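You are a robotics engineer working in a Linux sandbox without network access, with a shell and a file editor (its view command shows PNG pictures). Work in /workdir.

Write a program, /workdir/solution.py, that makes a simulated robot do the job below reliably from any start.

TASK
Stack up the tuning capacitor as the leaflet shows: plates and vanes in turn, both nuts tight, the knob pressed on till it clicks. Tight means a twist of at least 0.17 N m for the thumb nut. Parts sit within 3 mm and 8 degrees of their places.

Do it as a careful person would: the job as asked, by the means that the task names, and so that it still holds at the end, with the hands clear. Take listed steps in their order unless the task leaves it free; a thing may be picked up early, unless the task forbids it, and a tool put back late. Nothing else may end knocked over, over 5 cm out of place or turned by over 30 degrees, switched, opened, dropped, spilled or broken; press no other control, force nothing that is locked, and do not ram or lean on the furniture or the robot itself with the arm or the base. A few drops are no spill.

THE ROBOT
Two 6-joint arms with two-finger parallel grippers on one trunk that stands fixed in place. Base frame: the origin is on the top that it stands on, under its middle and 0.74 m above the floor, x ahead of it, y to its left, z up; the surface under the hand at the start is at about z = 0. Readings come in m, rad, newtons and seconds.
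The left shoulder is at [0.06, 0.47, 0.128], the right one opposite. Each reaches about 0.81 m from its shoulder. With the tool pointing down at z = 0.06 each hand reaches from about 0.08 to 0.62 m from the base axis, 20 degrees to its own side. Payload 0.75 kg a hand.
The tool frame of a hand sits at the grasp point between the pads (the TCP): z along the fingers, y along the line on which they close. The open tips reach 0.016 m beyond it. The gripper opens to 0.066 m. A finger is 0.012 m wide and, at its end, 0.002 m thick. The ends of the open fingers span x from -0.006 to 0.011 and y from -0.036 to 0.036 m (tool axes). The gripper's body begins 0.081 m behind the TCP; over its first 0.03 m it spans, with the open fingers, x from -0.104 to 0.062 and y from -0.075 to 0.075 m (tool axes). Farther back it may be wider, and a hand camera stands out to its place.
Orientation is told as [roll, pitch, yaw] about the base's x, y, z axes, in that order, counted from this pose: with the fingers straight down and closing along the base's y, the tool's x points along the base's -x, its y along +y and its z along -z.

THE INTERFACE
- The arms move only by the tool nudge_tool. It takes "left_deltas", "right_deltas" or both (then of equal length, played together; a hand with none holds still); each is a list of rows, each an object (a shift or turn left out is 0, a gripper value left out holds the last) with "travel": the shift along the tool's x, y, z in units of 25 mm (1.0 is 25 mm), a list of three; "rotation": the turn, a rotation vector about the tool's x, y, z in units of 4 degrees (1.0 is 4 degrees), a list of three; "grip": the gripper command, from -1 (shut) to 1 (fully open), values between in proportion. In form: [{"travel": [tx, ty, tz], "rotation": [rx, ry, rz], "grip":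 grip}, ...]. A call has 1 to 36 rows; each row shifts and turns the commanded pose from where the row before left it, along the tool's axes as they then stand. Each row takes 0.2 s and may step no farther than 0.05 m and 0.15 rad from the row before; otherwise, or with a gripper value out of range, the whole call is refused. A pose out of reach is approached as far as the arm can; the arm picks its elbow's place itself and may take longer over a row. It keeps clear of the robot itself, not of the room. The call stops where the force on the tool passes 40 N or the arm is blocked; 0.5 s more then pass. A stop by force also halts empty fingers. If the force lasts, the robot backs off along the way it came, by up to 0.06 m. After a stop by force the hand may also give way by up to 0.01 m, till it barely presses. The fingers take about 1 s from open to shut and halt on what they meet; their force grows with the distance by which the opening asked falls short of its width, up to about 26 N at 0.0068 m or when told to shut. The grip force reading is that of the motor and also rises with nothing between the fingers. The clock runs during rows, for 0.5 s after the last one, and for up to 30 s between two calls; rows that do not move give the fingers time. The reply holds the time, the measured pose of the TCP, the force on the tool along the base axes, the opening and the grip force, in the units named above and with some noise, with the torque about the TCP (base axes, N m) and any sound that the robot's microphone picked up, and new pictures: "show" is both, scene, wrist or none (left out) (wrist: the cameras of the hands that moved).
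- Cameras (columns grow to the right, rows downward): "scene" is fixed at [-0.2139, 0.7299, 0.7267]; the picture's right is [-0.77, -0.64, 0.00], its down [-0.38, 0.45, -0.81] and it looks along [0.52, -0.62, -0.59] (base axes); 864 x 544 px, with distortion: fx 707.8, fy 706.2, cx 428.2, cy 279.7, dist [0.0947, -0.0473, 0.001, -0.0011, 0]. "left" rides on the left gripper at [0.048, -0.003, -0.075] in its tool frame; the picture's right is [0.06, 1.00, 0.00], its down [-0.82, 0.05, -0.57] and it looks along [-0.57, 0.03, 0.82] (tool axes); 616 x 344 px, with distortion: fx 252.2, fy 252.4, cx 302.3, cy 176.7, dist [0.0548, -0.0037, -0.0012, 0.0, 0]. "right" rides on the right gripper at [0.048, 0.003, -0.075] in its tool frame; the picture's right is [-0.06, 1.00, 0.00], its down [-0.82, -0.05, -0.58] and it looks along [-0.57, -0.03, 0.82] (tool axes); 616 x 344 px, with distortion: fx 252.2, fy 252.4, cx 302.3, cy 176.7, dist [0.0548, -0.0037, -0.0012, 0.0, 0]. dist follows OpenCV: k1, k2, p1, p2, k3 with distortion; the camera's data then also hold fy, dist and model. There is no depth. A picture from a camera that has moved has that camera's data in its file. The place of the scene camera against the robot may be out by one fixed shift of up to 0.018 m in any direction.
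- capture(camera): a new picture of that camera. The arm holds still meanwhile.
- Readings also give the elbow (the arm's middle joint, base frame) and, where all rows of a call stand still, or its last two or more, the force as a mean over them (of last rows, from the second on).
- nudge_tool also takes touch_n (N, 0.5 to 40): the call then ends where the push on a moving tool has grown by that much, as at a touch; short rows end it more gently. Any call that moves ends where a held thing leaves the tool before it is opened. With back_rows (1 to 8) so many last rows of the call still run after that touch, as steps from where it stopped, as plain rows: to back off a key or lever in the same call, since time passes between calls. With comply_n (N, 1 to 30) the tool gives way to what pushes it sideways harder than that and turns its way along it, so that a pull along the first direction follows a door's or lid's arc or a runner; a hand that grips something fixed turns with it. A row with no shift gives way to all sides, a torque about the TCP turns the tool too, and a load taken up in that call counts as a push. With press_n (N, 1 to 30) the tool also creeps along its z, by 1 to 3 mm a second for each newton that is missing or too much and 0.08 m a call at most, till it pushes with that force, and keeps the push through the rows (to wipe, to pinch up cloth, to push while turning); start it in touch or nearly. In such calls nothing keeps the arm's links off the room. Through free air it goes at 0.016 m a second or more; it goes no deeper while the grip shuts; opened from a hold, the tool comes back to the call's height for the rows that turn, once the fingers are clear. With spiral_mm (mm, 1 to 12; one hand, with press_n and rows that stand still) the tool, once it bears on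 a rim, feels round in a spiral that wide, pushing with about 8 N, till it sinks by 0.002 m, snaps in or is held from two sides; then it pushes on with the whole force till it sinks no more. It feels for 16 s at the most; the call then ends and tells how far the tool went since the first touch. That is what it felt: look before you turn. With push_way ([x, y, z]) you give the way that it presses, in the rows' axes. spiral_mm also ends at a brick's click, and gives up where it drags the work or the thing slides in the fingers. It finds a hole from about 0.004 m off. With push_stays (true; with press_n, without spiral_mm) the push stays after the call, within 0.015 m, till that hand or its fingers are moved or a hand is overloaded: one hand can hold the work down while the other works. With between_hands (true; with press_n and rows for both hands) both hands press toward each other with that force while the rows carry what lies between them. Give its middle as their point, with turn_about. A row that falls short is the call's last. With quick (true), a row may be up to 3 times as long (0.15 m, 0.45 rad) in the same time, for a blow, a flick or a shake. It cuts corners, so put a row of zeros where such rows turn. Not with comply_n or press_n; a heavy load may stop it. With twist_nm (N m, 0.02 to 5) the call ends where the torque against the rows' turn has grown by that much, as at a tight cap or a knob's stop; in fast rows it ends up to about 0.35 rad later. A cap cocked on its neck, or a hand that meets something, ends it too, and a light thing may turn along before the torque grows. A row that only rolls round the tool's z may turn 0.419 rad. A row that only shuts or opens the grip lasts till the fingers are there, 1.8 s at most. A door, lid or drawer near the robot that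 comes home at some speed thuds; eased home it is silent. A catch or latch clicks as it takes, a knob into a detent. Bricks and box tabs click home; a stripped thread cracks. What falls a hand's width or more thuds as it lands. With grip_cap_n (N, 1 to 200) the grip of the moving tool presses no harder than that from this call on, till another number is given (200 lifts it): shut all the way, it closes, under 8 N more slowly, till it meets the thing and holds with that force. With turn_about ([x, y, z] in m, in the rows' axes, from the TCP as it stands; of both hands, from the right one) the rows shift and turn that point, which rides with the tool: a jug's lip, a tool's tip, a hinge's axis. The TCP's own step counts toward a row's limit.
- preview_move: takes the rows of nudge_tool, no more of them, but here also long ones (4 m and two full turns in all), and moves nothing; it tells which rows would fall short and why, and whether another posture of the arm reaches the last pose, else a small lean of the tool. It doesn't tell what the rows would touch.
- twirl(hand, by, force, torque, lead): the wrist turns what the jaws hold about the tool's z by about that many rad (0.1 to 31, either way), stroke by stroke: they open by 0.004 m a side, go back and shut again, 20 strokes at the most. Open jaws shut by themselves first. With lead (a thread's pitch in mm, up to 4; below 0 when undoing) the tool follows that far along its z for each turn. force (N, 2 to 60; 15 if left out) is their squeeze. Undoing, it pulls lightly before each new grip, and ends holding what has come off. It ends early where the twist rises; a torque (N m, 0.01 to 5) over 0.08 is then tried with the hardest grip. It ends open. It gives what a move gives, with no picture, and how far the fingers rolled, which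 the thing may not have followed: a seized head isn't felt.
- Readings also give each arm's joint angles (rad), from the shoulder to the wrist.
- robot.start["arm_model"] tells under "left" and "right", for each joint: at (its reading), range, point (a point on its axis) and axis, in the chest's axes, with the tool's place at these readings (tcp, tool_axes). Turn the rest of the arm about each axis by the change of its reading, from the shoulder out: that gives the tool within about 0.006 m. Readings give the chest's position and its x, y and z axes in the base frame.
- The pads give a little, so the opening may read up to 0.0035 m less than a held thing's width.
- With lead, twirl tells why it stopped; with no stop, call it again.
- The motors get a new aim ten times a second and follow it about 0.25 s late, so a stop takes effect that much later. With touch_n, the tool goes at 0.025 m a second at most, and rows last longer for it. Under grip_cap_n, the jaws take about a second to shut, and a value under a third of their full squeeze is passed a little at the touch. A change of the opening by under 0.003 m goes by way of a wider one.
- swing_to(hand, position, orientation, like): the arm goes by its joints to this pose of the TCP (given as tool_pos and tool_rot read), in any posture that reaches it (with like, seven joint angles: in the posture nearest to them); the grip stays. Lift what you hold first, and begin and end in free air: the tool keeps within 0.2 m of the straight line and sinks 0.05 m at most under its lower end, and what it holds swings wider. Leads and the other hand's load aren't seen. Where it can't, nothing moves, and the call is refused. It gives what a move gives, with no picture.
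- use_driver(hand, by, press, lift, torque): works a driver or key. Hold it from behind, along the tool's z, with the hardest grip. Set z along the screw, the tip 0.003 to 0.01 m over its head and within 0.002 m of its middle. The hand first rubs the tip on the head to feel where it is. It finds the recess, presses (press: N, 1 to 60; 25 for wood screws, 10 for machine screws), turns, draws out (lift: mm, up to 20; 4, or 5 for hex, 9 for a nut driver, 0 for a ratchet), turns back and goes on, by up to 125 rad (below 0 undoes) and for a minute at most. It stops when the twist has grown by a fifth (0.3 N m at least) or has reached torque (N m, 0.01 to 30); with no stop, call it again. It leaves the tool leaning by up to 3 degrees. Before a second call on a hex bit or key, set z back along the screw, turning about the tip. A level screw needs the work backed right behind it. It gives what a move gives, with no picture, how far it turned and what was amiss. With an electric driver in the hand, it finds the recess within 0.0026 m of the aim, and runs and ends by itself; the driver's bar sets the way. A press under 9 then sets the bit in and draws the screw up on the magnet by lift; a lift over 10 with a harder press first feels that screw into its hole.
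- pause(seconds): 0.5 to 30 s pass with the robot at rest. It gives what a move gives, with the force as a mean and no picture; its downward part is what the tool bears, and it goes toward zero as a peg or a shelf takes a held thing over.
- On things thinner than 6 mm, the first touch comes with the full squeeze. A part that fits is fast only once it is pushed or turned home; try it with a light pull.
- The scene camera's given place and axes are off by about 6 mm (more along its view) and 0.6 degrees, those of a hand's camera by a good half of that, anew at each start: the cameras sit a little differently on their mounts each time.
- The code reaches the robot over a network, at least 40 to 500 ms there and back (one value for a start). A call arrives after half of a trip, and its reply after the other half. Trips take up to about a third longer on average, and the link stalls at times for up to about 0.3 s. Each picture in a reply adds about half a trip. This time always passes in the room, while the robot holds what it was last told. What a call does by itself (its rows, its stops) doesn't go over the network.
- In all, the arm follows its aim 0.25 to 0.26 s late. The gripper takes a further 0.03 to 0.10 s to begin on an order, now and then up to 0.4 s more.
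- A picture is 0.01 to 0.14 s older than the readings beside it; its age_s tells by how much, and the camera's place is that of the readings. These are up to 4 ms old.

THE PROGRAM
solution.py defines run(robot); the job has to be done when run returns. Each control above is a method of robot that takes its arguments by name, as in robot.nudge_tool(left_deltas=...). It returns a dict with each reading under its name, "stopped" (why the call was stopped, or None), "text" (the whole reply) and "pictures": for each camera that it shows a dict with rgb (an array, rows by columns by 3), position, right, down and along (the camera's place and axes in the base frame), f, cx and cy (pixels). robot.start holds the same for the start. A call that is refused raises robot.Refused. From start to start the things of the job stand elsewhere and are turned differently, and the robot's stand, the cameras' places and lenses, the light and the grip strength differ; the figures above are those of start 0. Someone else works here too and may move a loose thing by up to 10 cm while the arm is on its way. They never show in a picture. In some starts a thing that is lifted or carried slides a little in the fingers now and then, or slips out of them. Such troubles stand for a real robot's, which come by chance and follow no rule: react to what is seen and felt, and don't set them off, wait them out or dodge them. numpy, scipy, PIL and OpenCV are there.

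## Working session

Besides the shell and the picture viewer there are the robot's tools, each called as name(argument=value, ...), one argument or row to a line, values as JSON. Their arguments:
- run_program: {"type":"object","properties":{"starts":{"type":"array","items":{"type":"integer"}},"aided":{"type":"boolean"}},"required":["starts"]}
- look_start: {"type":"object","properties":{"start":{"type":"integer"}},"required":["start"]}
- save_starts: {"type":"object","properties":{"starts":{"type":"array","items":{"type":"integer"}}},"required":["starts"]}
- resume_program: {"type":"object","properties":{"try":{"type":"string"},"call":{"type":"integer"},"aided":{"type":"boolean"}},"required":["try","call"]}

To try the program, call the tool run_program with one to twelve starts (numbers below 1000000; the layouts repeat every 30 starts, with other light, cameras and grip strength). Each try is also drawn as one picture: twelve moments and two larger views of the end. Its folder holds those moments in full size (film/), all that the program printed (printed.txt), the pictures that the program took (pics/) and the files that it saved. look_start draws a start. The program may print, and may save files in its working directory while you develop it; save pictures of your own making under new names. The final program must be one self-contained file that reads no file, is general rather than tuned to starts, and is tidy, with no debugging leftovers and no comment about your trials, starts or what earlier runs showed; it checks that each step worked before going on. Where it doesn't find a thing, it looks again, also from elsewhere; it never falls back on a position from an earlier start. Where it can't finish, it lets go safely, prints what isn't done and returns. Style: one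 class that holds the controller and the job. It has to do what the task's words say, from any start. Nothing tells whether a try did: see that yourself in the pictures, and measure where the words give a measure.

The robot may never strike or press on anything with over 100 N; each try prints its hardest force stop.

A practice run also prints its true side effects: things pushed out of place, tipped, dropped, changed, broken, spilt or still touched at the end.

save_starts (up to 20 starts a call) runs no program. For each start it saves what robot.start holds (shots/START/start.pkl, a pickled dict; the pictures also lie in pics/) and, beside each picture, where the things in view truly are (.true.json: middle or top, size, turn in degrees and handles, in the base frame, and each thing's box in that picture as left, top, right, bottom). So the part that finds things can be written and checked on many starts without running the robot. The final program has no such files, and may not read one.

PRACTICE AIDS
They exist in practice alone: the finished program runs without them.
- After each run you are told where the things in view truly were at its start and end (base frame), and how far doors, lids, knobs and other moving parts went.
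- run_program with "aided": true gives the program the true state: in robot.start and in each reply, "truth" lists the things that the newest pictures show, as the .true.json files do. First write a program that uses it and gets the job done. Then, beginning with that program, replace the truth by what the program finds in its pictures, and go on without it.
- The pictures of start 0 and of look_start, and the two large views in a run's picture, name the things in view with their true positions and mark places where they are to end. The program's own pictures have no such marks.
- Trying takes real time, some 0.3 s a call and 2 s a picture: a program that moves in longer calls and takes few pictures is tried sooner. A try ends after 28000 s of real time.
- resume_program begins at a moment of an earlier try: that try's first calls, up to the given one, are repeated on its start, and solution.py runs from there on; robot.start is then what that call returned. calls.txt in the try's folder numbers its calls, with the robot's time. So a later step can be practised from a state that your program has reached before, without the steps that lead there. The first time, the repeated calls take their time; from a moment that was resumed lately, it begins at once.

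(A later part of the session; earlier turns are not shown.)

```bash
cd /workdir; cat src/o_hand.py src/n_see.py
```

```text
    # ------------------------------------------------------------ picking up

    def mounting(self, arm, step, held, width):
        """The best turn of a part that sits at held in the hand for going on at step; None if there is none."""
        kind, best = step.kind, None
        for angle in np.arange(12) * np.pi / 6 if kind.round else (0,):
            seated = self.base @ step.seat @ pose(rot_z(angle)) @ inv(held)
            lean = np.arccos(np.clip(-seated[2, 2], -1, 1))
            tips = apply(inv(self.base @ step.seat) @ seated, fingertips(width))
            off_axis = norm(held[:2, 3] + held[:2, 2] * kind.middle[2])
            if (lean > kind.most_lean or tips[:, 2].min() < -0.007 or tips[:, 2].mean() > kind.shallowest
                    or ((kind is NUT or kind is KNOB) and off_axis > 0.004)):
                return None
            poses = [shift(z=z) @ seated for z in np.linspace(0, step.mouth + 0.012 - step.seat[2, 3], 4)]
            readings = [readings_for(arm, T) for T in poses]
            if any(q is None for q in readings) or (kind is NUT and self.astride(arm, step, 0.012) is None):
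                continue
            pins = apply(self.base, PINS)
            gap = min(hand_gap(T, width + extra, pins) for T in poses for extra in (0, 0.008))
            room = min(self.clearance(arm, q, width + 0.01, with_base=False) for q in readings[::3])
            if gap > 0.001 and room > 0.005:
                q = readings[-1]
                cost = 300 * max(0, 0.005 - gap) + 0.1 * abs(q[5]) + 3 * max(0, 0.75 - q[2]) + 3 * max(0, abs(q[5]) - 2.7)
                if best is None or cost < best.cost:
                    best = Record(cost=cost, angle=angle)
        return best

    def grasp_options(self, part):
        """All grips of a part, each with the leans that the hand may take, cheapest first."""
        kind, options, lowest = part.kind, [], lowest_point(part)
        for grip in kind.grips:
            upright = part.T @ grip.T
            contact = np.array([0.003 * (not kind.round), 0, grip.contact])
            slope = -np.arcsin(np.clip(upright[2, 1], -1, 1))
            for level, pitch in itertools.product((0, 0.5, 1) if abs(slope) > 0.06 else (0,), PITCHES):
                T = turned_about(upright, contact, turn((-level * slope, 0, 0)) @ rot_y(pitch))
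                lean = np.arccos(np.clip(-T[2, 2], -1, 1))
                if lean < 1.1:
                    opening = min(OPEN, grip.width + (0.014 if kind.round else 0.012))
                    sunk = max(0.0, lowest - apply(T, fingertips(opening))[:, 2].min())
                    cost = 3 * abs(pitch) + 2 * abs(level * slope) + 1.5 * lean + 250 * sunk + grip.cost
                    cost += sum(2.5 * likeness(T, failed.T) + 2 * (failed.width == grip.width) * (kind is PLATE)
                                for failed in part.tried)
                    options.append(Record(T=T, grip=grip, width=grip.width, opening=opening, cost=cost))
        return sorted(options, key=lambda option: option.cost)

    def plan_grasp(self, part, step, arms):
        """The best grasp of a part; with a step, one that lets the part go on there directly is preferred."""
        others = [apply(p.T, p.kind.points[::3]) for p in self.parts
                  if p is not part and norm(p.T[:3, 3] - part.T[:3, 3]) < 0.2]
        others = np.vstack([apply(self.base, PINS), apply(self.base, BASE.points), *others])
        best = None
        for option in self.grasp_options(part):
            if best is not None and option.cost > best.total:
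                break
            for arm in arms:
                ends = [readings_for(arm, option.T @ shift(z=z)) for z in (0.004, -0.035)]
                if any(q is None for q in ends):
                    continue
                room = min(self.clearance(arm, q, option.opening, with_base=False) for q in ends) - 0.003 * part.refusals
                gap = min(hand_gap(option.T @ shift(z=z), option.opening, others) for z in (0, -0.02))
                if room < 0.002:
                    continue
                q = ends[1]
                total = (option.cost + 60 * max(0, 0.02 - room) + 300 * max(0, 0.008 - room) + 400 * max(0, 0.004 - gap) + 0.1 * abs(q[5])
                         + 3 * max(0, 0.75 - q[2]) + 0.15 * norm(q - arm.q) + self.landing_cost(part, option))
                if step is not None and (best is None or total < best.total):
                    mounting = self.mounting(arm, step, inv(option.T) @ part.T, option.width)
                    total += 4 if mounting is None else mounting.cost
                if best is None or total < best.total:
                    best = Record(**vars(option), arm=arm, total=total)
        if best: self.say('grasp', best.arm.hand, [g is best.grip for g in part.kind.grips].index(True), round(best.cost, 2), round(best.total, 2), np.arccos(-best.T[2, 2]) / DEG)  #dbg
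        return best

    def landing_cost(self, part, option):
        """Grows with the share of the fingertips that would come down on something that lies on the mat."""
        tips = apply(option.T, np.vstack([fingertips(option.opening + extra) for extra in (-0.004, 0.004, 0.01)]))
        if part.view is None or option.grip.on_part or lowest_point(part) > 0.005:
            return 0.0
        risk = np.interp(tips[:, 2], (0.006, 0.008, 0.011, 0.016), (5, 3, 1.5 * (part.kind is PLATE), 0))
        return np.mean((mat_at(part.view, tips * (1, 1, 0)) < 0) * risk)

    def approach(self, plan):
        """The pose, backed off along the fingers, from which the hand goes in."""
        for back in (0.075, 0.055):
            q = readings_for(plan.arm, plan.T @ shift(z=-back))
            if q is not None and self.clearance(plan.arm, q, plan.opening) > 0.005:
                return plan.T @ shift(z=-back)
        return plan.T @ shift(z=-0.035)

    def pick(self, part, step=None):
        """Looks at a part from close by and picks it up; gives the arm that holds it, or None."""
        plan = self.plan_grasp(part, step, self.arms)
        for look in range(4):
            if plan is None:
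                self.lose(part)
                return None
            before = plan
            self.make_way(plan.arm)
            view = self.look(plan.arm, readings_for(plan.arm, self.approach(plan)), grip=OPEN)
            if not self.sight_part(view, part):
                self.lose(part)
                return None
            plan = self.plan_grasp(part, step, self.arms if look < 2 else [plan.arm])
            if plan is not None and plan.arm is before.arm and norm(turn_of(inv(before.T) @ plan.T)) < 0.3:
                if self.grasp(part, plan):
                    return plan.arm
                break
        part.failures += 1
        return None

    def grasp(self, part, plan):
        """Goes in from the approach, shuts the fingers and lifts; tells whether the part came along."""
        arm, kind = plan.arm, part.kind
        held = inv(plan.T) @ part.T
        part.tried.append(plan)
        if not self.can_follow(arm, [readings_for(arm, plan.T @ shift(z=z)) for z in (-0.035, 0.004)]):
            self.say('cannot follow')  #dbg
            part.refusals += 1
            return False
        self.slide(arm, true_tool(arm, arm.q), plan.T @ shift(z=-0.03), grip=plan.opening, still=2, show='wrist')
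        before = apply(part.T, kind.middle)
        if not self.sight_part(self.wrist_view(arm, self.reply), part) and not kind.round:
            self.retreat(arm, self.approach(plan))
            self.lose(part)
            return False
        moved = apply(part.T, kind.middle) - before
        goal = shift(*moved) @ plan.T
        above = goal @ shift(z=-0.022)
        q = readings_for(arm, above)
        if norm(moved) > 0.008 or q is None or not self.settle(arm, q, np.array([(0, 0, TIP)]), kind.aim_within):
            self.retreat(arm, self.approach(plan))
            return False
        softness = min(1.0, (norm(goal[:2, 3] - arm.shoulder[:2]) / 0.45) ** 2)
        if not self.descend(arm, above, goal @ shift(z=kind.press * softness), 0.0012 + 0.004 * softness):
            self.swing(arm, arm.q)
        short = (inv(true_tool(arm, arm.q)) @ goal)[2, 3]
        self.say('at grasp', moved * 1e3, twist_of(inv(goal) @ true_tool(arm, arm.q)) * 1e3, self.reply[arm.hand + '_force'])  #dbg
        if short < TIP - plan.grip.contact + 0.0005:
            self.set_grip(arm, 0)
        self.say('shut', arm.width, plan.width)  #dbg
        if abs(arm.width - plan.width + 0.0008) < (0.003 if kind.round else 0.005):
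            arm.load = Record(kind=kind, part=part, T=held, width=arm.width)
            self.parts = [other for other in self.parts if other is not part]
        else:
            self.set_grip(arm, plan.opening)
        self.retreat(arm, self.approach(plan), show='none' if arm.load is None else 'wrist', still=2)
        return arm.load is not None and self.check_load(arm, 0.004) is not None

    def descend(self, arm, start, end, step):
        """Goes on from a settled pose along a line, keeping the aim's offset so that no joint stirs needlessly."""
        count = int(np.ceil(norm(end[:3, 3] - start[:3, 3]) / step + 1e-9))
        first = readings_for(arm, start)
        readings = [readings_for(arm, between(start, end, share)) for share in np.arange(1, count + 1) / count]
        aims = [arm.aim + q - first - 2 * LAG * np.clip((first - q) / 0.006, 0, 1) for q in readings if q is not None]
        return self.send(arm, aims)

    def check_load(self, arm, doubt):
        """Measures the carried part anew and gives the view; if it cannot be made out, it is put down."""
        view = self.wrist_view(arm, self.reply) if arm.hand in (self.reply.get('pictures') or ()) else self.look(arm)
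        if arm.width < arm.load.width - 0.014 or arm.width < 0.008:
            self.give_up_load(arm)
        if self.inspect_load(view, doubt) or self.inspect_load(view, 0.01):
            return view
        self.rise(arm, 0.13 if beyond_base(true_tool(arm, arm.q)[None, :3, 3], self.base) < 0.05 else 0)
        self.put_down(arm)
        return None

    def give_up_load(self, arm):
        """Takes note that the carried part has left the hand, and breaks off what was being done with it."""
        load, arm.load = arm.load, None
        self.lose(new_part(load.kind, shift(*true_tool(arm, arm.q)[:2, 3])))
        self.set_grip(arm, load.width + 0.012)
        self.rise(arm, SHAFT_TOP + 0.028)
        raise Dropped(f'the {load.kind.name} left the {arm.hand} hand')

    def lose(self, part):
        self.say('LOST', part.kind.name, part.T[:3, 3])  #dbg
        self.parts = [other for other in self.parts if other is not part]
        self.lost.append(part)

    # ------------------------------------------------------------ putting down

    def free_spots(self, arm, radius, keep_off, taker):
        """Places on the bare mat with room for a thing of this radius, the handiest for arm and taker first."""
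        room = cv2.distanceTransform(self.mat.astype(np.uint8), cv2.DIST_L2, 3)[::5, ::5].ravel() * CELL
        spots = GRID[::5, ::5].reshape(-1, 3)
        for part in self.parts:
            room = np.minimum(room, np.linalg.norm(spots - apply(part.T, part.kind.middle), axis=1) - part.kind.radius)
        for centre in (self.base[:3, 3], *keep_off):
            room = np.minimum(room, np.linalg.norm(spots - centre, axis=1) - 0.11)
        cost = (np.linalg.norm(spots - true_tool(arm, arm.q)[:3, 3] * (1, 1, 0), axis=1)
                + sum(weight * np.maximum(0, np.abs(np.hypot(*(spots - one.shoulder)[:, :2].T) - 0.38) - 0.13)
                      for one, weight in ((arm, 3), (taker, 8)))
                + 15 * np.maximum(0, radius + 0.022 - room) + 3 * np.maximum(0, 0.09 - self.beyond_room(spots + 0.05 * UP)))
        return spots[np.argsort(cost)[:150]]

    def plan_put_down(self, arm, keep_off, taker):
        """The tool's pose that sets the carried part on the mat as level as the hand's bulk allows."""
        load = arm.load
        level = inv(load.T)[:3, :3]
        lean = turn_of(align(level[:, 2], -UP))
        for most in (0.85, 0.7, 0.55, 0.3, 0.0):
            rot = turn(unit(lean) * max(0.0, norm(lean) - most)) @ level
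            lowest = min(lowest_point(Record(kind=load.kind, T=pose(rot) @ load.T)), (fingertips(load.width) @ rot[2]).min())
            middle = rot @ apply(load.T, load.kind.middle) * (1, 1, 0)
            for spot in self.free_spots(arm, load.kind.radius, keep_off, taker)[::3 if most else 1]:
                found = []
                for heading in np.arange(12) * np.pi / 6:
                    T = flat(*spot[:2], heading) @ pose(rot, -middle - lowest * UP)
                    ends = [readings_for(arm, shift(z=z) @ T) for z in (-0.003, 0.05)]
                    if all(q is not None and self.clearance(arm, q) > 0.004 for q in ends):
                        found.append((norm(ends[1] - arm.q), T))
                if found:
                    return min(found, key=lambda item: item[0])[1]
        return None

    def put_down(self, arm, keep_off=(), taker=None):
        """Sets the carried part flat on a free piece of the mat, to be gripped anew from there."""
        load, T = arm.load, self.plan_put_down(arm, keep_off, taker or arm)
        self.say('put down', load.kind.name, T is not None and T[:3, 3])  #dbg
        if T is None:
            raise Unfinished(f'there is no place to put the {load.kind.name} down')
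        if self.travel(arm, readings_for(arm, shift(z=0.05) @ T), still=0):
            self.slide(arm, shift(z=0.05) @ T, shift(z=-0.002) @ T, step=0.007)
        T = true_tool(arm, arm.q)
        arm.load = None
        self.set_grip(arm, load.width + 0.014)
        self.slide(arm, T, shift(z=0.06) @ T, still=0)
        rests = T @ load.T
        self.parts.append(new_part(load.kind, flat(*rests[:2, 3], yaw_of(rests))))
        self.parts[-1].failures = load.part.failures + 0.3

    # ------------------------------------------------------------ seeing

    def look(self, arm, q=None, **options):
        """Travels to q, if given, and takes a picture with the hand's camera."""
        if q is None or not self.travel(arm, q, show='wrist', still=2, **options):
            self.send(arm, [], still=1 + 2 * bool(options), show='wrist', **options)
        return self.wrist_view(arm, self.reply)

    def wrist_view(self, arm, reply):
        view = view_of(reply['pictures'][arm.hand])
        view.arm, view.q, view.width = arm, arm.q, arm.width
        view.T = true_tool(arm, arm.q) @ camera_seat(arm)
        mask_fingers(view, camera_seat(arm), max(arm.width, 0.002))
        view.mat = mat_mask(view)
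        view.mat_colour = np.log(np.median(view.image[view.mat], 0) + 4) if view.mat.any() else np.log(np.full(3, 100))
        return view

    def survey(self, turned=0.0, height=0.3):
        """Pictures from high up that together show the whole table."""
        views = []
        for arm in self.arms:
            self.make_way(arm)
            poses = [pose(rot_z(heading * arm.side + turned) @ DOWN, (x, y * arm.side, height)) for x, y, heading in SURVEY]
            readings = [q for q in (readings_for(arm, T) for T in poses) if q is not None and self.clearance(arm, q) > 0.02]
            views += [self.look(arm, q, grip=OPEN) for q in sorted(readings, key=lambda q: q[5])]
        return views

    def look_around(self, target, distance, count):
        """Pictures of a place from count sides, taken by the nearer arm."""
        arm = min(self.arms, key=lambda arm: norm(arm.shoulder - target))
        options, views = self.viewpoints(arm, target, distance, 18 * DEG, 0.02), []
        self.make_way(arm)
        while options and len(views) < count:
            views.append(self.look(arm, next_viewpoint(options, [view.q for view in views]).q, grip=OPEN))
        return views

    def map_table(self, views):
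        """Finds the bare mat, the walls at its edges and the leaflet, by what is now known of the arms."""
        for view in views:
            view.T = true_tool(view.arm, view.q) @ camera_seat(view.arm)
        self.mat = np.any([mat_at(view, GRID) > 0 for view in views], 0)
        solid = cv2.morphologyEx(self.mat.astype(np.uint8), cv2.MORPH_OPEN, np.ones((5, 5)))
        self.back_wall = GRID[solid.sum(1) > 25, 0, 0].max()
        self.side_wall = GRID[0, solid.sum(0) > 25, 1].min()
        self.table_edge = GRID[0, solid.sum(0) > 25, 1].max()
        self.leaflet = fit_leaflet(views)
        self.say('map', self.back_wall, self.side_wall, self.table_edge, twist_of(self.leaflet))  #dbg

    def viewpoints(self, arm, target, distance, angle, margin):
        """Readings from which the camera sees target at this distance, this angle off the tool's axis."""
        outward = rot_z(np.arctan2(*(target - arm.shoulder)[1::-1]))
        sight = np.array([-np.sin(angle), 0, np.cos(angle)])
        found = []
        for lean, sideways in itertools.product((0, -0.35, 0.3, 0.6, 0.85), (0, -0.3, 0.3)):
            for heading in np.arange(-5, 6) * 0.55:
                rot = outward @ turn((sideways, -lean, 0)) @ rot_z(heading) @ DOWN
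                way = rot @ sight
                T = pose(rot, target - distance * way - rot @ arm.seat[:3, 3])
                q = readings_for(arm, T) if way[2] < -0.55 and T[2, 3] > 0.045 + margin else None
                if q is not None and self.clearance(arm, q) > margin:
                    found.append(Record(q=q, way=way, lean=np.hypot(lean, sideways)))
        return found

    def sight_fingers(self, arm, view):
        """Measures how the camera sits on the hand from the outline of the fingers."""
        bare = Record(**{**vars(view), 'clear': np.pad(np.ones_like(view.clear)[4:-4, 4:-4], 4), 'responses': None})
        guesses = [inv(camera_seat(arm)) @ shift(z=z) for z in (-0.004, 0, 0.004)]
        fit = best_fit(bare, finger_shape(view.width), guesses, 20, [0.004] * 3 + [0.005] * 3)
        if fit is not None and fit.score > 0.55:
            self.sightings.append(sighting_of(view, fit, None, [0.0001] * 3 + [0.001] * 3))
        self.say('fingers', arm.hand, fit and fit.score)  #dbg

    def sight_base(self, view, doubt):
        """Fits the base in a wrist view, where it is expected within doubt (m); None if it is not there."""
        T = inv(view.T) @ self.base
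        steps = (-1, 0, 1) if doubt > 0.006 else (0,)
        guesses = [turned_about(T @ shift(z=0.5 * doubt * z), BASE.middle, turn(np.array(tip) * min(2 * doubt, 0.06)))
                   for z in steps for tip in itertools.product(steps, repeat=3)]
        span = min(doubt * view.f[0] / norm(T[:3, 3]) * 1.5 + 3, 60)
        fit = best_fit(view, stacked_shape(self.stack), guesses, span, [0.01] * 3 + [0.1] * 3)
        self.say('base', view.arm.hand, fit and (fit.score, fit.count, twist_of(inv(T) @ fit.T) * 1e3))  #dbg
        return fit if fit is not None and fit.score > 0.5 and fit.count > 60 else None

    def calibrate(self, arm, count, doubt):
        """Looks at the base from count sides, and learns from that where the base, the tool and the camera are."""
        self.make_way(arm)
        taken, good = [], 0
        while good < count and len(taken) < 2 + 2 * good:
            target = apply(self.base, (0, 0, 0.03))
            options = (self.viewpoints(arm, target, 0.22, 20 * DEG, 0.015 + doubt)
                       or self.viewpoints(arm, target, 0.3, 30 * DEG, 0.015 + doubt))
            if not options:
                break
            taken.append(next_viewpoint(options, taken).q)
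            view = self.look(arm, taken[-1], grip=OPEN)
            if sum(s.arm is arm and s.mark is None for s in self.sightings) < 3:
                self.sight_fingers(arm, view)
            fit = self.sight_base(view, doubt)
            if fit is not None:
                self.sightings.append(sighting_of(view, fit, len(self.marks) - 1, [0.0003] * 3 + [0.002] * 3))
                self.marks = adjust(self.arms, self.sightings, self.marks)
                self.base = self.marks[-1]
                good += 1
                doubt = max(0.005, doubt / 2.2)
        self.say('calibrated', arm.hand, arm.errors[:6] / DEG, arm.errors[12:15] * 1e3, twist_of(self.base))  #dbg
        return good >= min(count, 3)

    def locate(self, view, kind, T, doubt, thorough):
        """Fits a loose part that is expected within doubt (m) of T; thorough, it tries all leans and turns."""
        middle = apply(T, kind.middle)
        if not thorough:
            rotations = [T[:3, :3] @ turn(tip) for tip in 0.1 * np.vstack([np.zeros(3), np.eye(3), -np.eye(3)])]
            heights = middle[2] + np.array([-0.003, 0.003])
        else:
            leans = (0.2, 0.45, 0.8, 1.57) + (2.4,) * (kind is NUT) if kind.round else (0.2, 0.42)
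            tips = [np.eye(3)] + [turn(rot_z(a)[:, 0] * lean) for lean in leans for a in np.arange(8) * np.pi / 4]
            yaws = (0,) if kind.round else yaw_of(T) + np.array([-0.09, 0, 0.09])
            rotations = [tip @ rot_z(yaw) for tip in tips for yaw in yaws]
            heights = (0.006, 0.014, 0.022) if kind.round else (0.008, 0.019)
        back = inv(view.T)
        guesses = [back @ pose(rot, (*middle[:2], z) - rot @ kind.middle) for rot in rotations for z in heights]
        span = min(doubt * view.f[0] / norm(apply(back, middle)) + 3, 50)
        covers = [] if self.base is None else [(BASE.shape, back @ self.base)]
        fit = best_fit(view, kind.shape, guesses, span, [0.01] * 3 + [0.2] * 3, covers, 8)
        if kind.round:
            upright = [back @ shift(*middle[:2], z - kind.middle[2]) for z in heights]
            fit = plainer(best_fit(view, kind.shape, upright, span, [0.01] * 3 + [0.005] * 3, covers), fit)
            if kind is NUT and fit is not None and norm(fit.T[:3, 3]) < 0.24:
                overturned = [turned_about(T, kind.middle, rot_y(np.pi)) for T in upright]
                other = best_fit(view, kind.shape, overturned, span, [0.01] * 3 + [0.005] * 3, covers)
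                fit = other if other is not None and other.score > max(0.62, fit.score - 0.12) else fit
        self.say('locate', kind.name, fit and (fit.score, fit.count, apply(view.T @ fit.T, kind.middle), tilt_of(view.T @ fit.T) / DEG))  #dbg
        if fit is None or fit.score < kind.least_score or fit.count < 25:
            return None
        return placed_fit(view, kind, fit)

    def sight_part(self, view, part):
        """Improves what is known of a part's pose by a close view; tells whether the part is there."""
        seen = None if part.view is None else self.locate(view, part.kind, part.T, 0.005, False)
        if seen is None or seen.score < 0.7:
            fits = [seen, self.locate(view, part.kind, part.T, 0.015, True)]
            seen = max((fit for fit in fits if fit is not None), key=lambda fit: fit.score, default=None)
        if seen is None or seen.score + colour_merit(view, part.kind, seen.T) < part.kind.least_score - 0.08:
            return False
        seen = seen if part.spread is None else fuse(part.kind, part, seen)
        part.T, part.spread, part.score, part.view = seen.T, seen.spread, seen.score, view
        sight = apply(part.T, part.kind.middle) - view.T[:3, 3]
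        part.T = shift(*sight / sight[2] * max(0.0, -0.001 - lowest_point(part))) @ part.T
        return True

    def base_below(self, view):
        """The base's pose as the hand over it sees it, past the part that it carries; None if it is not there."""
        load = view.arm.load
        covers = [] if load is None else [(load.kind.shape, inv(camera_seat(view.arm)) @ load.T)]
        expected = inv(view.T) @ self.base
        sigma = (0.003, 0.003, 0.001, 0.004, 0.004, 0.03)
        for span, turns, least in ((12, 1, 0.5), (40, 4, 0.65)):
            guesses = [expected @ flat(0, 0, yaw) for yaw in np.arange(-turns, turns + 1) * 0.035]
            fit = best_fit(view, stacked_shape(self.stack), guesses, span, sigma, covers, 2)
            self.say('below', fit and (fit.score, fit.count, twist_of(inv(expected) @ fit.T) * 1e3))  #dbg
            if fit is not None and fit.score > least and fit.count > 25:
                seen = view.T @ fit.T
                if fit.count > 50 and np.linalg.norm(apply(seen, PINS) - apply(self.base, PINS), axis=1).max() > 0.005:
                    self.base = flat(*seen[:2, 3], yaw_of(seen))
                return seen
        return None

    def inspect_load(self, view, doubt):
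        """Measures how the carried part sits in the hand; tells whether it is there."""
        arm, load = view.arm, view.arm.load
        seat = camera_seat(arm)
        contact = apply(inv(load.T), (0.003, 0, TIP - 0.004))
        tips = np.vstack([np.zeros(3), np.eye(3), -np.eye(3), 2 * np.eye(3)[:2], -2 * np.eye(3)[:2]]) * 20 * doubt
        guesses = [inv(seat) @ shift(z=z) @ turned_about(load.T, contact, turn(tip)) for tip in tips for z in (-doubt / 2, doubt / 2)]
        fit = best_fit(view, load.kind.shape, guesses, 3 + doubt * 3500, [0.003] * 3 + [0.1] * 3)
        if load.kind.round:
            fit = plainer(best_fit(view, load.kind.shape, guesses[:2], 3 + doubt * 3500, [0.003] * 3 + [0.005] * 3), fit)
        self.say('load', fit and (fit.score, fit.count, twist_of(inv(load.T) @ seat @ fit.T) * 1e3))  #dbg
        if fit is None or fit.score < load.kind.least_score - 0.1 or fit.count < 15:
            return False
        load.T = seat @ fit.T
        return True
```

```bash
cd /workdir; cat src/m_motion.py src/q_base.py src/r_parts.py
```

```text
# ---------------------------------------------------------------- the controller and the job

OPEN, ASTRIDE = 0.066, 0.042


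class CapacitorJob:
    def __init__(self, robot):
        self.robot = robot
        self.arms = [self.new_arm('left', (-1, 1, 1, -1, 1, -1)), self.new_arm('right', (1, 1, 1, 1, 1, 1))]
        self.reply, self.sounds = None, ''
        self.note(robot.start)
        self.sightings, self.marks = [], []
        self.base, self.base_fresh = None, False
        self.leaflet = None
        self.back_wall, self.side_wall, self.table_edge = 0.68, -0.6, 0.6
        self.mat = np.zeros(GRID.shape[:2], bool)
        self.parts, self.spares, self.lost, self.stack = [], [], [], []
        self.log = []  #dbg

    def new_arm(self, hand, signs):
        start = self.robot.start
        shoulder = np.add(start['chest position'], start['arm_model'][hand]['point'][1])
        seat = inv(read_pose(start, hand)) @ view_of(start['pictures'][hand]).T
        q = inverse(shoulder, read_pose(start, hand))
        return Record(hand=hand, shoulder=shoulder, signs=np.array(signs), side=np.sign(shoulder[1]), seat=seat,
                      errors=np.zeros(21), q=q, aim=q, aim_known=False, width=0.0, load=None)

    # ------------------------------------------------------------ moving

    def note(self, reply):
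        self.reply = reply
        self.sounds += str(reply.get('heard') or '')
        for arm in self.arms:
            angles = np.delete(reply[arm.hand + '_joint angles'], 2) * arm.signs
            finer = inverse(arm.shoulder, read_pose(reply, arm.hand))
            arm.q = finer if finer is not None and np.abs(finer - angles).max() < 0.02 else angles
            arm.width = reply[arm.hand + '_grip_width']
        if reply['stopped']: self.say('STOPPED', reply['stopped'])  #dbg
        return reply

    def swing(self, arm, q):
        """Swings to the joint angles q, which also makes the commanded pose known again."""
        aim = q - DROOP * weight_torques(q)
        T = forward(arm.shoulder, aim)
        try:
            self.note(self.robot.swing_to(hand=arm.hand, position=T[:3, 3].tolist(),
                                          orientation=Rotation.from_matrix(T[:3, :3] @ DOWN).as_euler('xyz').tolist(),
                                          like=np.insert(aim * arm.signs, 2, 0).tolist()))
        except self.robot.Refused:
            self.say('SWING REFUSED')  #dbg
            return
        arm.aim_known = not self.reply['stopped']
        arm.aim = aim if arm.aim_known else arm.q

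    def play(self, arm, rows, aim, grip, **options):
        """Runs rows that bring the motors' aim to these joint angles; tells whether the arm went unhindered."""
        if grip is not None:
            rows[0] = {**rows[0], 'grip': float(np.clip(2 * grip / OPEN - 1, -1, 1))}
        for first in range(0, len(rows), 36):
            chosen = options if first + 36 >= len(rows) else {k: v for k, v in options.items() if k != 'show'}
            self.note(self.robot.nudge_tool(**{arm.hand + '_deltas': rows[first:first + 36]}, **chosen))
            if self.reply['stopped']:
                arm.aim, arm.aim_known = arm.q, False
                if arm.load is not None and 'left the tool' in self.reply['stopped']:
                    self.give_up_load(arm)
                return False
        arm.aim, arm.aim_known = (arm.q, False) if 'press_n' in options else (aim, arm.aim_known)
        return True

    def send(self, arm, aims, stride=0.04, still=1, grip=None, **options):
        """Leads the motors' aim through these joint angles."""
        path = [arm.aim]
        for aim in aims:
            path += joint_steps(arm.shoulder, path[-1], aim, stride, min(0.135, 5 * stride))
        path += path[-1:] * still
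        return self.play(arm, rows_between([forward(arm.shoulder, q) for q in path]), path[-1], grip, **options)

    def roll(self, arm, to, grip=None, step=0.4, **options):
        """Sets the grip, if given, and then rolls the hand about its fingers to this angle of the last joint."""
        count = int(abs(to - arm.aim[5]) / step) + 1
        rows = [{'travel': [0, 0, 0]}] * (grip is not None) + [{'rotation': [0, 0, float(to - arm.aim[5]) / count / (4 * DEG)]}] * count
        return self.play(arm, rows, np.r_[arm.aim[:5], to], grip, **options)

    def move(self, arm, readings, **options):
        """Goes through these joint readings, aiming beyond each for the joints' sag and friction."""
        aims, before = [], arm.q
        for q in readings:
            aims.append(q - DROOP * weight_torques(q) + LAG * np.clip((q - before) / 0.002, -1, 1))
            before = q
        return self.send(arm, aims, **options)

    def slide(self, arm, start, end, step=0.01, **options):
        """Moves the tool along the straight line between two poses, as far as that is in reach."""
        count = int(np.ceil(norm(end[:3, 3] - start[:3, 3]) / step + 1e-9))
        readings = [readings_for(arm, between(start, end, share)) for share in np.arange(1, count + 1) / count]
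        return self.move(arm, [q for q in readings if q is not None] or [arm.q], **options)

    def retreat(self, arm, end, **options):
        return self.slide(arm, true_tool(arm, arm.q), end, **options)

    def settle(self, arm, q, points, tolerance):
        """Comes down onto the readings q again and again till the tool's points lie within tolerance in x and y."""
        wanted = apply(true_tool(arm, q), points)
        aim = q - DROOP * weight_torques(q) + LAG
        for attempt in range(12):
            back = aim - LAG - (0.012, 0.025, 0.02, 0.025, 0.025, 0.025)
            if not self.send(arm, [back, back, aim], stride=0.012):
                return False
            miss = apply(true_tool(arm, arm.q), points) - wanted
            if np.linalg.norm(miss[:, :2], axis=1).max() < tolerance * (1 + 0.08 * attempt) and abs(miss[0, 2]) < 0.004:
                break
            aim = aim + (q - arm.q) / (attempt + 1.3)
        self.say('settle', attempt + 1, miss.ravel() * 1e3)  #dbg
        return True

    def can_follow(self, arm, readings):
        """Whether the controller, which keeps clear of the robot's own body, would go through these readings."""
        rows = rows_between([forward(arm.shoulder, q) for q in (arm.aim, *readings)])
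        return 'fall short' not in self.robot.preview_move(**{arm.hand + '_deltas': rows})['text']

    def set_grip(self, arm, width):
        return self.send(arm, [], still=2, grip=width)

    # ------------------------------------------------------------ keeping clear

    def beyond_room(self, points, with_base=True):
        """How far each point is from the walls, the leaflet, the mast and the capacitor."""
        gaps = [self.back_wall - points[:, 0], points[:, 1] - self.side_wall,
                beyond_column(points, (0, 0), 0.03, 2.0), beyond_column(points, (0, 0), 0.056, 0.075)]
        if self.leaflet is not None:
            gaps.append(beyond_leaflet(points, self.leaflet))
        if with_base and self.base is not None:
            gaps.append(beyond_base(points, self.base))
        return np.min(gaps, 0)

    def clearance(self, arm, q, width=OPEN, load=None, with_base=True):
        """The least gap between the arm, with what it carries, and what it must not touch."""
        T = true_tool(arm, q)
        hand = hand_spheres(width)
        if load is not None:
            carried = apply(load.T, load.kind.points[::12])
            hand = np.vstack([hand, np.c_[carried, np.full(len(carried), 0.003)]])
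        centres, radii = apply(T, hand[:, :3]), hand[:, 3]
        links = link_spheres(arm, q)
        own = np.minimum.reduce([beyond_column(centres, arm.shoulder, 0.102, 0.077),
                                 beyond_column(apply(forward(arm.shoulder, q), hand[:, :3]), arm.shoulder, 0.11, 0.083),
                                 beyond_column(centres, arm.shoulder, 0.055, 0.15),
                                 beyond_rod(centres, arm.shoulder, links[-1, :3], 0.02)])
        return min((np.minimum(self.beyond_room(centres, with_base), own) - radii).min(),
                   (self.beyond_room(links[:, :3]) - links[:, 3]).min(),
                   (centres[8:16, 2] - radii[8:16]).min() - 0.02)

    def route(self, arm, goal, wary):
        """Joint readings to pass through on the way to goal: the first of several ways that is clear enough."""
        def raised(q):
            T = true_tool(arm, q)
            rise = max(0.0, 0.165 - T[2, 3])
            above = readings_for(arm, shift(z=rise) @ T)
            return q - (0, rise / max(0.4, norm(T[:3, 3] - arm.shoulder)), 0, 0, 0, 0) if above is None else above

        def drawn_in(q, roll):
            return np.array([q[0], -0.1, 1.7, 0, 1.54, roll])

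        def margin(q):
            height = true_tool(arm, q)[2, 3] - (0.05 if arm.load is None else 0.07)
            return min(self.clearance(arm, q, max(arm.width, 0.03), arm.load), height)

        a, b = arm.q, goal
        inner = [drawn_in(a, a[5]), drawn_in(b, b[5])]
        ways = [[], [raised(a), raised(b)], [raised(a), inner[0], raised(b)], [raised(a), inner[1], raised(b)],
                inner, [raised(a), *inner, raised(b)], [raised(a), inner[0], drawn_in(b, a[5]), inner[1], raised(b)]]
        ways = ways[5:] if wary else ways
        enough = min(0.025, margin(a), margin(b)) - 0.003
        margins = []
        for way in ways:
            stops = [a, *way, b]
            margins.append(min((margin(q) for one, other in zip(stops, stops[1:])
                                for q in joint_steps(arm.shoulder, one, other, 0.025, 0.2)), default=enough))
            if margins[-1] >= enough:
                break
        if max(margins) < enough: self.say('TIGHT ROUTE', enough, margins)  #dbg
        return [*ways[int(np.argmax(margins))], b]

    def travel(self, arm, goal, **options):
        """Goes to the readings goal; if it meets something on the way, it tries once more, drawn in and high up."""
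        for wary in (False, True):
            if not arm.aim_known:
                self.swing(arm, arm.q)
            if self.move(arm, self.route(arm, goal, wary), **options):
                return True
        return False

    def rise(self, arm, height, **options):
        """Draws the hand straight up till its fingertips are at this height."""
        T = true_tool(arm, arm.q)
        if not arm.aim_known:
            self.swing(arm, arm.q)
        return self.slide(arm, T, shift(z=max(0.005, height + TIP - T[2, 3])) @ T, **options)

    def park(self, arm):
        home = np.array([-0.2 * arm.side, -0.3, 1.7, 0, 1.74, np.clip(arm.q[5], -1, 1)])
        if np.abs(arm.q - home).max() > 0.08:
            self.travel(arm, home, still=0)

    def make_way(self, arm):
        for other in self.arms:
            if other is not arm:
                self.park(other)

    # ------------------------------------------------------------ finding the base and drawing it within reach

    def open_table(self, above):
        """The cells of a view from above that show the table, with none of the tall things before it."""
        coarse, eye = above.grid[1::3, 1::3], above.view.T[:3, 3]
        cells, gaps = coarse.reshape(-1, 3), []
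        for height in (0.0, 0.03, 0.06, 0.1, 0.15, 0.2):
            points = cells + (eye - cells) * min(1.0, height / eye[2])
            gaps += [self.beyond_room(points, False) - 0.04 * height]
            gaps += [beyond_column(points, arm.shoulder, 0.1, 0.03) for arm in self.arms]
        free = (np.min(gaps, 0) > 0) & (cells[:, 0] > 0.02) & (cells[:, 1] < self.table_edge)
        free = cv2.resize(free.reshape(coarse.shape[:2]).astype(np.uint8), above.clear.shape[::-1])
        return free * above.clear > 0

    def find_base(self, views):
        """Searches these views for the base and marks its place; tells whether it was found."""
        places = []
        for view in views:
            above = from_above(view, 0.02)
            if above is not None:
                above.allowed = self.open_table(above)
                places += likely_places(above, BASE, 3)
        best = Record(score=0.55, T=None)
        for place in sorted(places, key=lambda place: -place.merit)[:24]:
            view = place.view
            guesses = [inv(view.T) @ place.T @ flat(0, 0, yaw + about, z)
                       for yaw in (-0.05, 0, 0.05) for about in (0, np.pi) for z in (-0.025, -0.008, 0.008, 0.025)]
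            fit = best_fit(view, stacked_shape(self.stack), guesses, 14, [0.015] * 3 + [0.08] * 3, keep=6)
            if fit is not None and fit.count > 120 and fit.score > best.score:
                best = Record(score=fit.score, T=view.T @ fit.T)
            if best.score > 0.8:
                break
        self.say('found base', best.score, best.T is not None and twist_of(best.T))  #dbg
        if best.T is not None:
            self.mark_base(best.T)
        return best.T is not None

    def mark_base(self, T):
        self.base = flat(*T[:2, 3], yaw_of(T))
        self.marks.append(self.base)

    def clear_map(self):
        """Counts the places as mat that only the base or loose parts cover, for those will not stay there."""
        covered = np.zeros(self.mat.shape, np.uint8)
        bodies = [apply(part.T, part.kind.points) for part in self.parts if lowest_point(part) < 0.005]
        for body in (apply(self.base, BASE.points), *bodies):
            cells = np.rint((body - GRID[0, 0])[:, 1::-1] / CELL).astype(np.int32)
            cv2.fillConvexPoly(covered, cv2.convexHull(cells), 1)
        self.mat |= cv2.dilate(covered, np.ones((7, 7))) > 0

    def handovers(self, T):
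        """How many parts would have to change hands with the base at T; a pin that no arm reaches counts for far more."""
        def ease(x, y):
            point = apply(T, (x * MM, y * MM, 0))
            return np.array([np.clip((0.565 - norm(point[:2] - arm.shoulder[:2])) / 0.025, 0, 1) for arm in self.arms])

        posts, shaft = [ease(side * POST_X, POST_Y) for side in (-1, 1)], ease(0, SHAFT_Y)
        across = np.maximum(ease(-36, POST_Y), ease(36, POST_Y))
        count = 12 * sum(1 - pin.max() for pin in (*posts, shaft))
        count += 60 * max(0.0, 0.16 - np.linalg.norm(apply(T, PINS)[:, :2], axis=1).min())
        for part in self.parts:
            distances = np.array([norm(part.T[:2, 3] - arm.shoulder[:2]) for arm in self.arms])
            eases = np.mean(posts, 0) if part.kind is NUT else across if len(part.kind.holes) > 1 else shaft
            count += 1 - eases[distances <= max(0.56, distances.min())].max()
        return count

    def plan_shift(self):
        """The best way to draw the base over the mat, with the parts that lie in that way; None if it can stay."""
        back = inv(self.base)
        outlines = [apply(back @ part.T, part.kind.points) for part in self.parts]
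        things = apply(back, GRID[~self.mat])
        things = things[np.linalg.norm(things, axis=1) < 0.4]
        best = Record(cost=self.handovers(self.base) - 1.2, way=None)
        for x, y in itertools.product(np.arange(0.16, 0.37, 0.01), np.arange(-0.14, 0.145, 0.01)):
            way = np.array([x, y, 0]) - self.base[:3, 3] * (1, 1, 0)
            cost = self.handovers(shift(*way) @ self.base) + 5 * norm(way)
            if cost < best.cost:
                local = back[:3, :3] @ way
                blocking = [part for part, points in zip(self.parts, outlines)
                            if (swept(points, local, 0.008) & (points[:, :2] @ local[:2] > 0)).any()]
                cost += 1.2 * len(blocking) + 0.04 * swept(things, local, 0).sum() + 0.01 * swept(things, local, 0.008).sum()
                if cost < best.cost:
                    best = Record(cost=cost, way=way, blocking=blocking)
        self.say('shift', self.handovers(self.base), best.cost, best.way, best.way is not None and [p.kind.name for p in best.blocking])  #dbg
        return None if best.way is None else best

    def plan_pull(self, way):
        """A grip low on the square shaft that can draw the base along way, if possible with the flats of the fingers."""
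        posts, options = apply(self.base, PINS[:32]), []
        for arm, quarter, askew, pitch in itertools.product(self.arms, range(4), (0, -0.3, 0.3), np.arange(-4, 5) * 0.14):
            T = (self.base @ flat(0, SHAFT_Y * MM, quarter * np.pi / 2 + askew, 0.04) @ pose(DOWN @ rot_y(pitch))
                 @ shift(-0.003, 0, 0.008 - TIP))
            path = [readings_for(arm, shift(*step) @ T) for step in (0.08 * UP, 0 * way, way / 2, way, way + 0.08 * UP)]
            if any(q is None for q in path) or np.abs(np.diff(path, axis=0)).max() > 1:
                continue
            room = min(self.clearance(arm, q, 0.026, with_base=False) for q in path)
            gap = min(hand_gap(shift(z=z) @ T, 0.026, posts) for z in (0, 0.03))
            if room > 0.01 and gap > 0.002:
                cost = (2 * abs(pitch) + 1.5 * abs(askew) + 3 * abs(unit(way) @ T[:3, 0]) ** 2 + 3 * max(0, 0.75 - path[0][2])
                        + 0.1 * abs(path[0][5]) + 20 * max(0, 0.03 - room))
                options.append(Record(arm=arm, T=T, cost=cost))
        return min(options, key=lambda option: option.cost, default=None)

    def pull_base(self, way):
        """Takes the base by its shaft and draws it along way, easing its weight and pulling harder while it lags."""
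        plan = self.plan_pull(way)
        if plan is None:
            return False
        arm, above = plan.arm, shift(z=0.08) @ plan.T
        self.say('pull', arm.hand, plan.cost, np.arccos(-plan.T[2, 2]) / DEG, unit(way) @ plan.T[:3, :3])  #dbg
        self.make_way(arm)
        self.travel(arm, readings_for(arm, above), grip=0.026)
        if self.slide(arm, above, plan.T) and self.set_grip(arm, 0) and arm.width > 0.004:
            start = true_tool(arm, arm.q)
            held, force, done = inv(start) @ self.base, 8 * unit(way) + 6 * UP, 0.0
            for _ in range(12 + int(norm(way) / 0.01)):
                goal = shift(*min(done + 0.018, norm(way)) * unit(way)) @ plan.T
                q = readings_for(arm, goal)
                if q is None or arm.width < 0.004 or done > norm(way) - 0.005:
                    break
                self.send(arm, [q + DROOP * (force_torques(q, force) - weight_torques(q))], stride=0.015, still=0)
                moved = (true_tool(arm, arm.q) - start)[:3, 3]
                self.say('  ', force, moved * 1e3, (q - arm.q) * 1e3, self.reply[arm.hand + '_force'], arm.width)  #dbg
                force[:2] += 170 * (goal - plan.T)[:2, 3] - 170 * moved[:2]
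                force[:2] *= min(1.0, 18 / norm(force[:2]))
                done = moved @ unit(way)
            self.swing(arm, arm.q)
            self.base = true_tool(arm, arm.q) @ held
        self.set_grip(arm, 0.026)
        self.retreat(arm, shift(z=0.08) @ true_tool(arm, arm.q))
        return True

    def bring_base_in_reach(self):
        """Draws the base to where both arms reach its pins, after taking loose parts out of the way."""
        pulls = 0
        for _ in range(14):
            plan = self.plan_shift()
            if plan is None or pulls == 3:
                return
            blocking = [part for part in plan.blocking if part.failures < 3]
            if blocking:
                self.set_aside(blocking[0], plan.way)
            elif self.pull_base(plan.way):
                pulls += 1
                self.find_base_again()
            else:
                return

    def set_aside(self, part, way):
        """Takes a part out of the base's way."""
        try:
            arm = self.pick(part)
            if arm is not None:
                self.put_down(arm, [self.base[:3, 3] + share * way for share in (0.5, 1)] + [np.array([0.25, 0, 0])])
        except Dropped:
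            pass
        if self.missing(part.kind) > 0:
            self.search(part.kind)

    # ------------------------------------------------------------ finding the loose parts

    def unclaimed(self, above):
        """The cells of a view from above in which neither the capacitor nor a known part shows."""
        bodies = [apply(part.T, part.kind.points) for part in self.parts]
        bodies += [apply(self.base, BASE.points[BASE.points[:, 2] < 0.03])]
        bodies += [apply(self.base @ step.seat, step.kind.points) for step in self.stack]
        taken = cv2.dilate(np.max([silhouette(above.view, body) for body in bodies], 0), np.ones((4, 4)))
        return shows(Record(clear=1 - taken), project(above.view, apply(inv(above.view.T), above.grid)))

    def missing(self, kind):
        """How many parts of a kind are still wanted, and neither known to lie somewhere nor in a hand."""
        wanted = sum(step.kind is kind for step in assembly_steps()[len(self.stack):])
        return wanted - sum(thing is not None and thing.kind is kind for thing in self.parts + [arm.load for arm in self.arms])

    def find_parts(self, views, least):
        """Searches these views for the parts that are missing, the big kinds first; runners-up are kept as spares."""
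        aboves = [above for above in map(from_above, views) if above is not None]
        tables = [self.open_table(above) for above in aboves]
        for kind in (END_PLATE, PLATE, VANE, KNOB, NUT, COLLAR):
            missing, known, places, found = self.missing(kind), len(self.spares), [], []
            for above, table in zip(aboves, tables) if missing > 0 else ():
                above.allowed = table & self.unclaimed(above)
                places += likely_places(above, kind, 4)
            for place in sorted(places, key=lambda place: -place.merit)[:12 + 6 * missing]:
                if sum(part.score > 0.8 for part in found) >= missing:
                    break
                if not any(overlap(part, new_part(kind, place.T)) for part in found if part.score > 0.7 or kind.round):
                    found.append(self.spot(place, kind, aboves))
            for part in found:
                part.score -= 0.08 * sum(other.kind is kind and overlap(part, other) for other in self.lost)
            for part in sorted(found, key=lambda part: -part.score):
                if part.score > least - 0.05 and not any(overlap(part, other) for other in self.parts + self.spares[known:]):
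                    (self.parts if part.score > least and self.missing(kind) > 0 else self.spares).append(part)
            self.log += found  #dbg
            self.say('found', kind.name, len(places), [(round(p.score, 2), apply(p.T, kind.middle)) for p in self.parts if p.kind is kind])  #dbg

    def spot(self, place, kind, aboves):
        """The part at a likely place, scored by shape and colour; a small one is judged in several views."""
        def judged(view, T):
            fit = self.locate(view, kind, T, 0.01, True)
            if fit is None or abs(apply(fit.T, kind.middle)[2] - 0.012) > 0.035:
                return new_part(kind, T, 0.3)
            return new_part(kind, fit.T, fit.score + colour_merit(view, kind, fit.T))

        turns = [np.eye(4)] + [turned_about(np.eye(4), kind.middle, rot_z(np.pi))] * (len(kind.holes) > 1)
        part = max((judged(place.view, place.T @ about) for about in turns), key=lambda part: part.score)
        if kind.round and part.score > 0.4:
            middle = apply(place.T, kind.middle)
            others = [above.view for above in aboves if above.view is not place.view and open_at(above, middle, kind.radius)]
            others = [judged(view, place.T) for view in sorted(others, key=lambda view: norm(view.T[:3, 3] - middle))[:2]]
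            score = (sum(other.score for other in (part, *others)) + 0.2) / (1.3 + len(others))
            part = max((part, *others), key=lambda part: part.score)
            part.score = score
        return part
```

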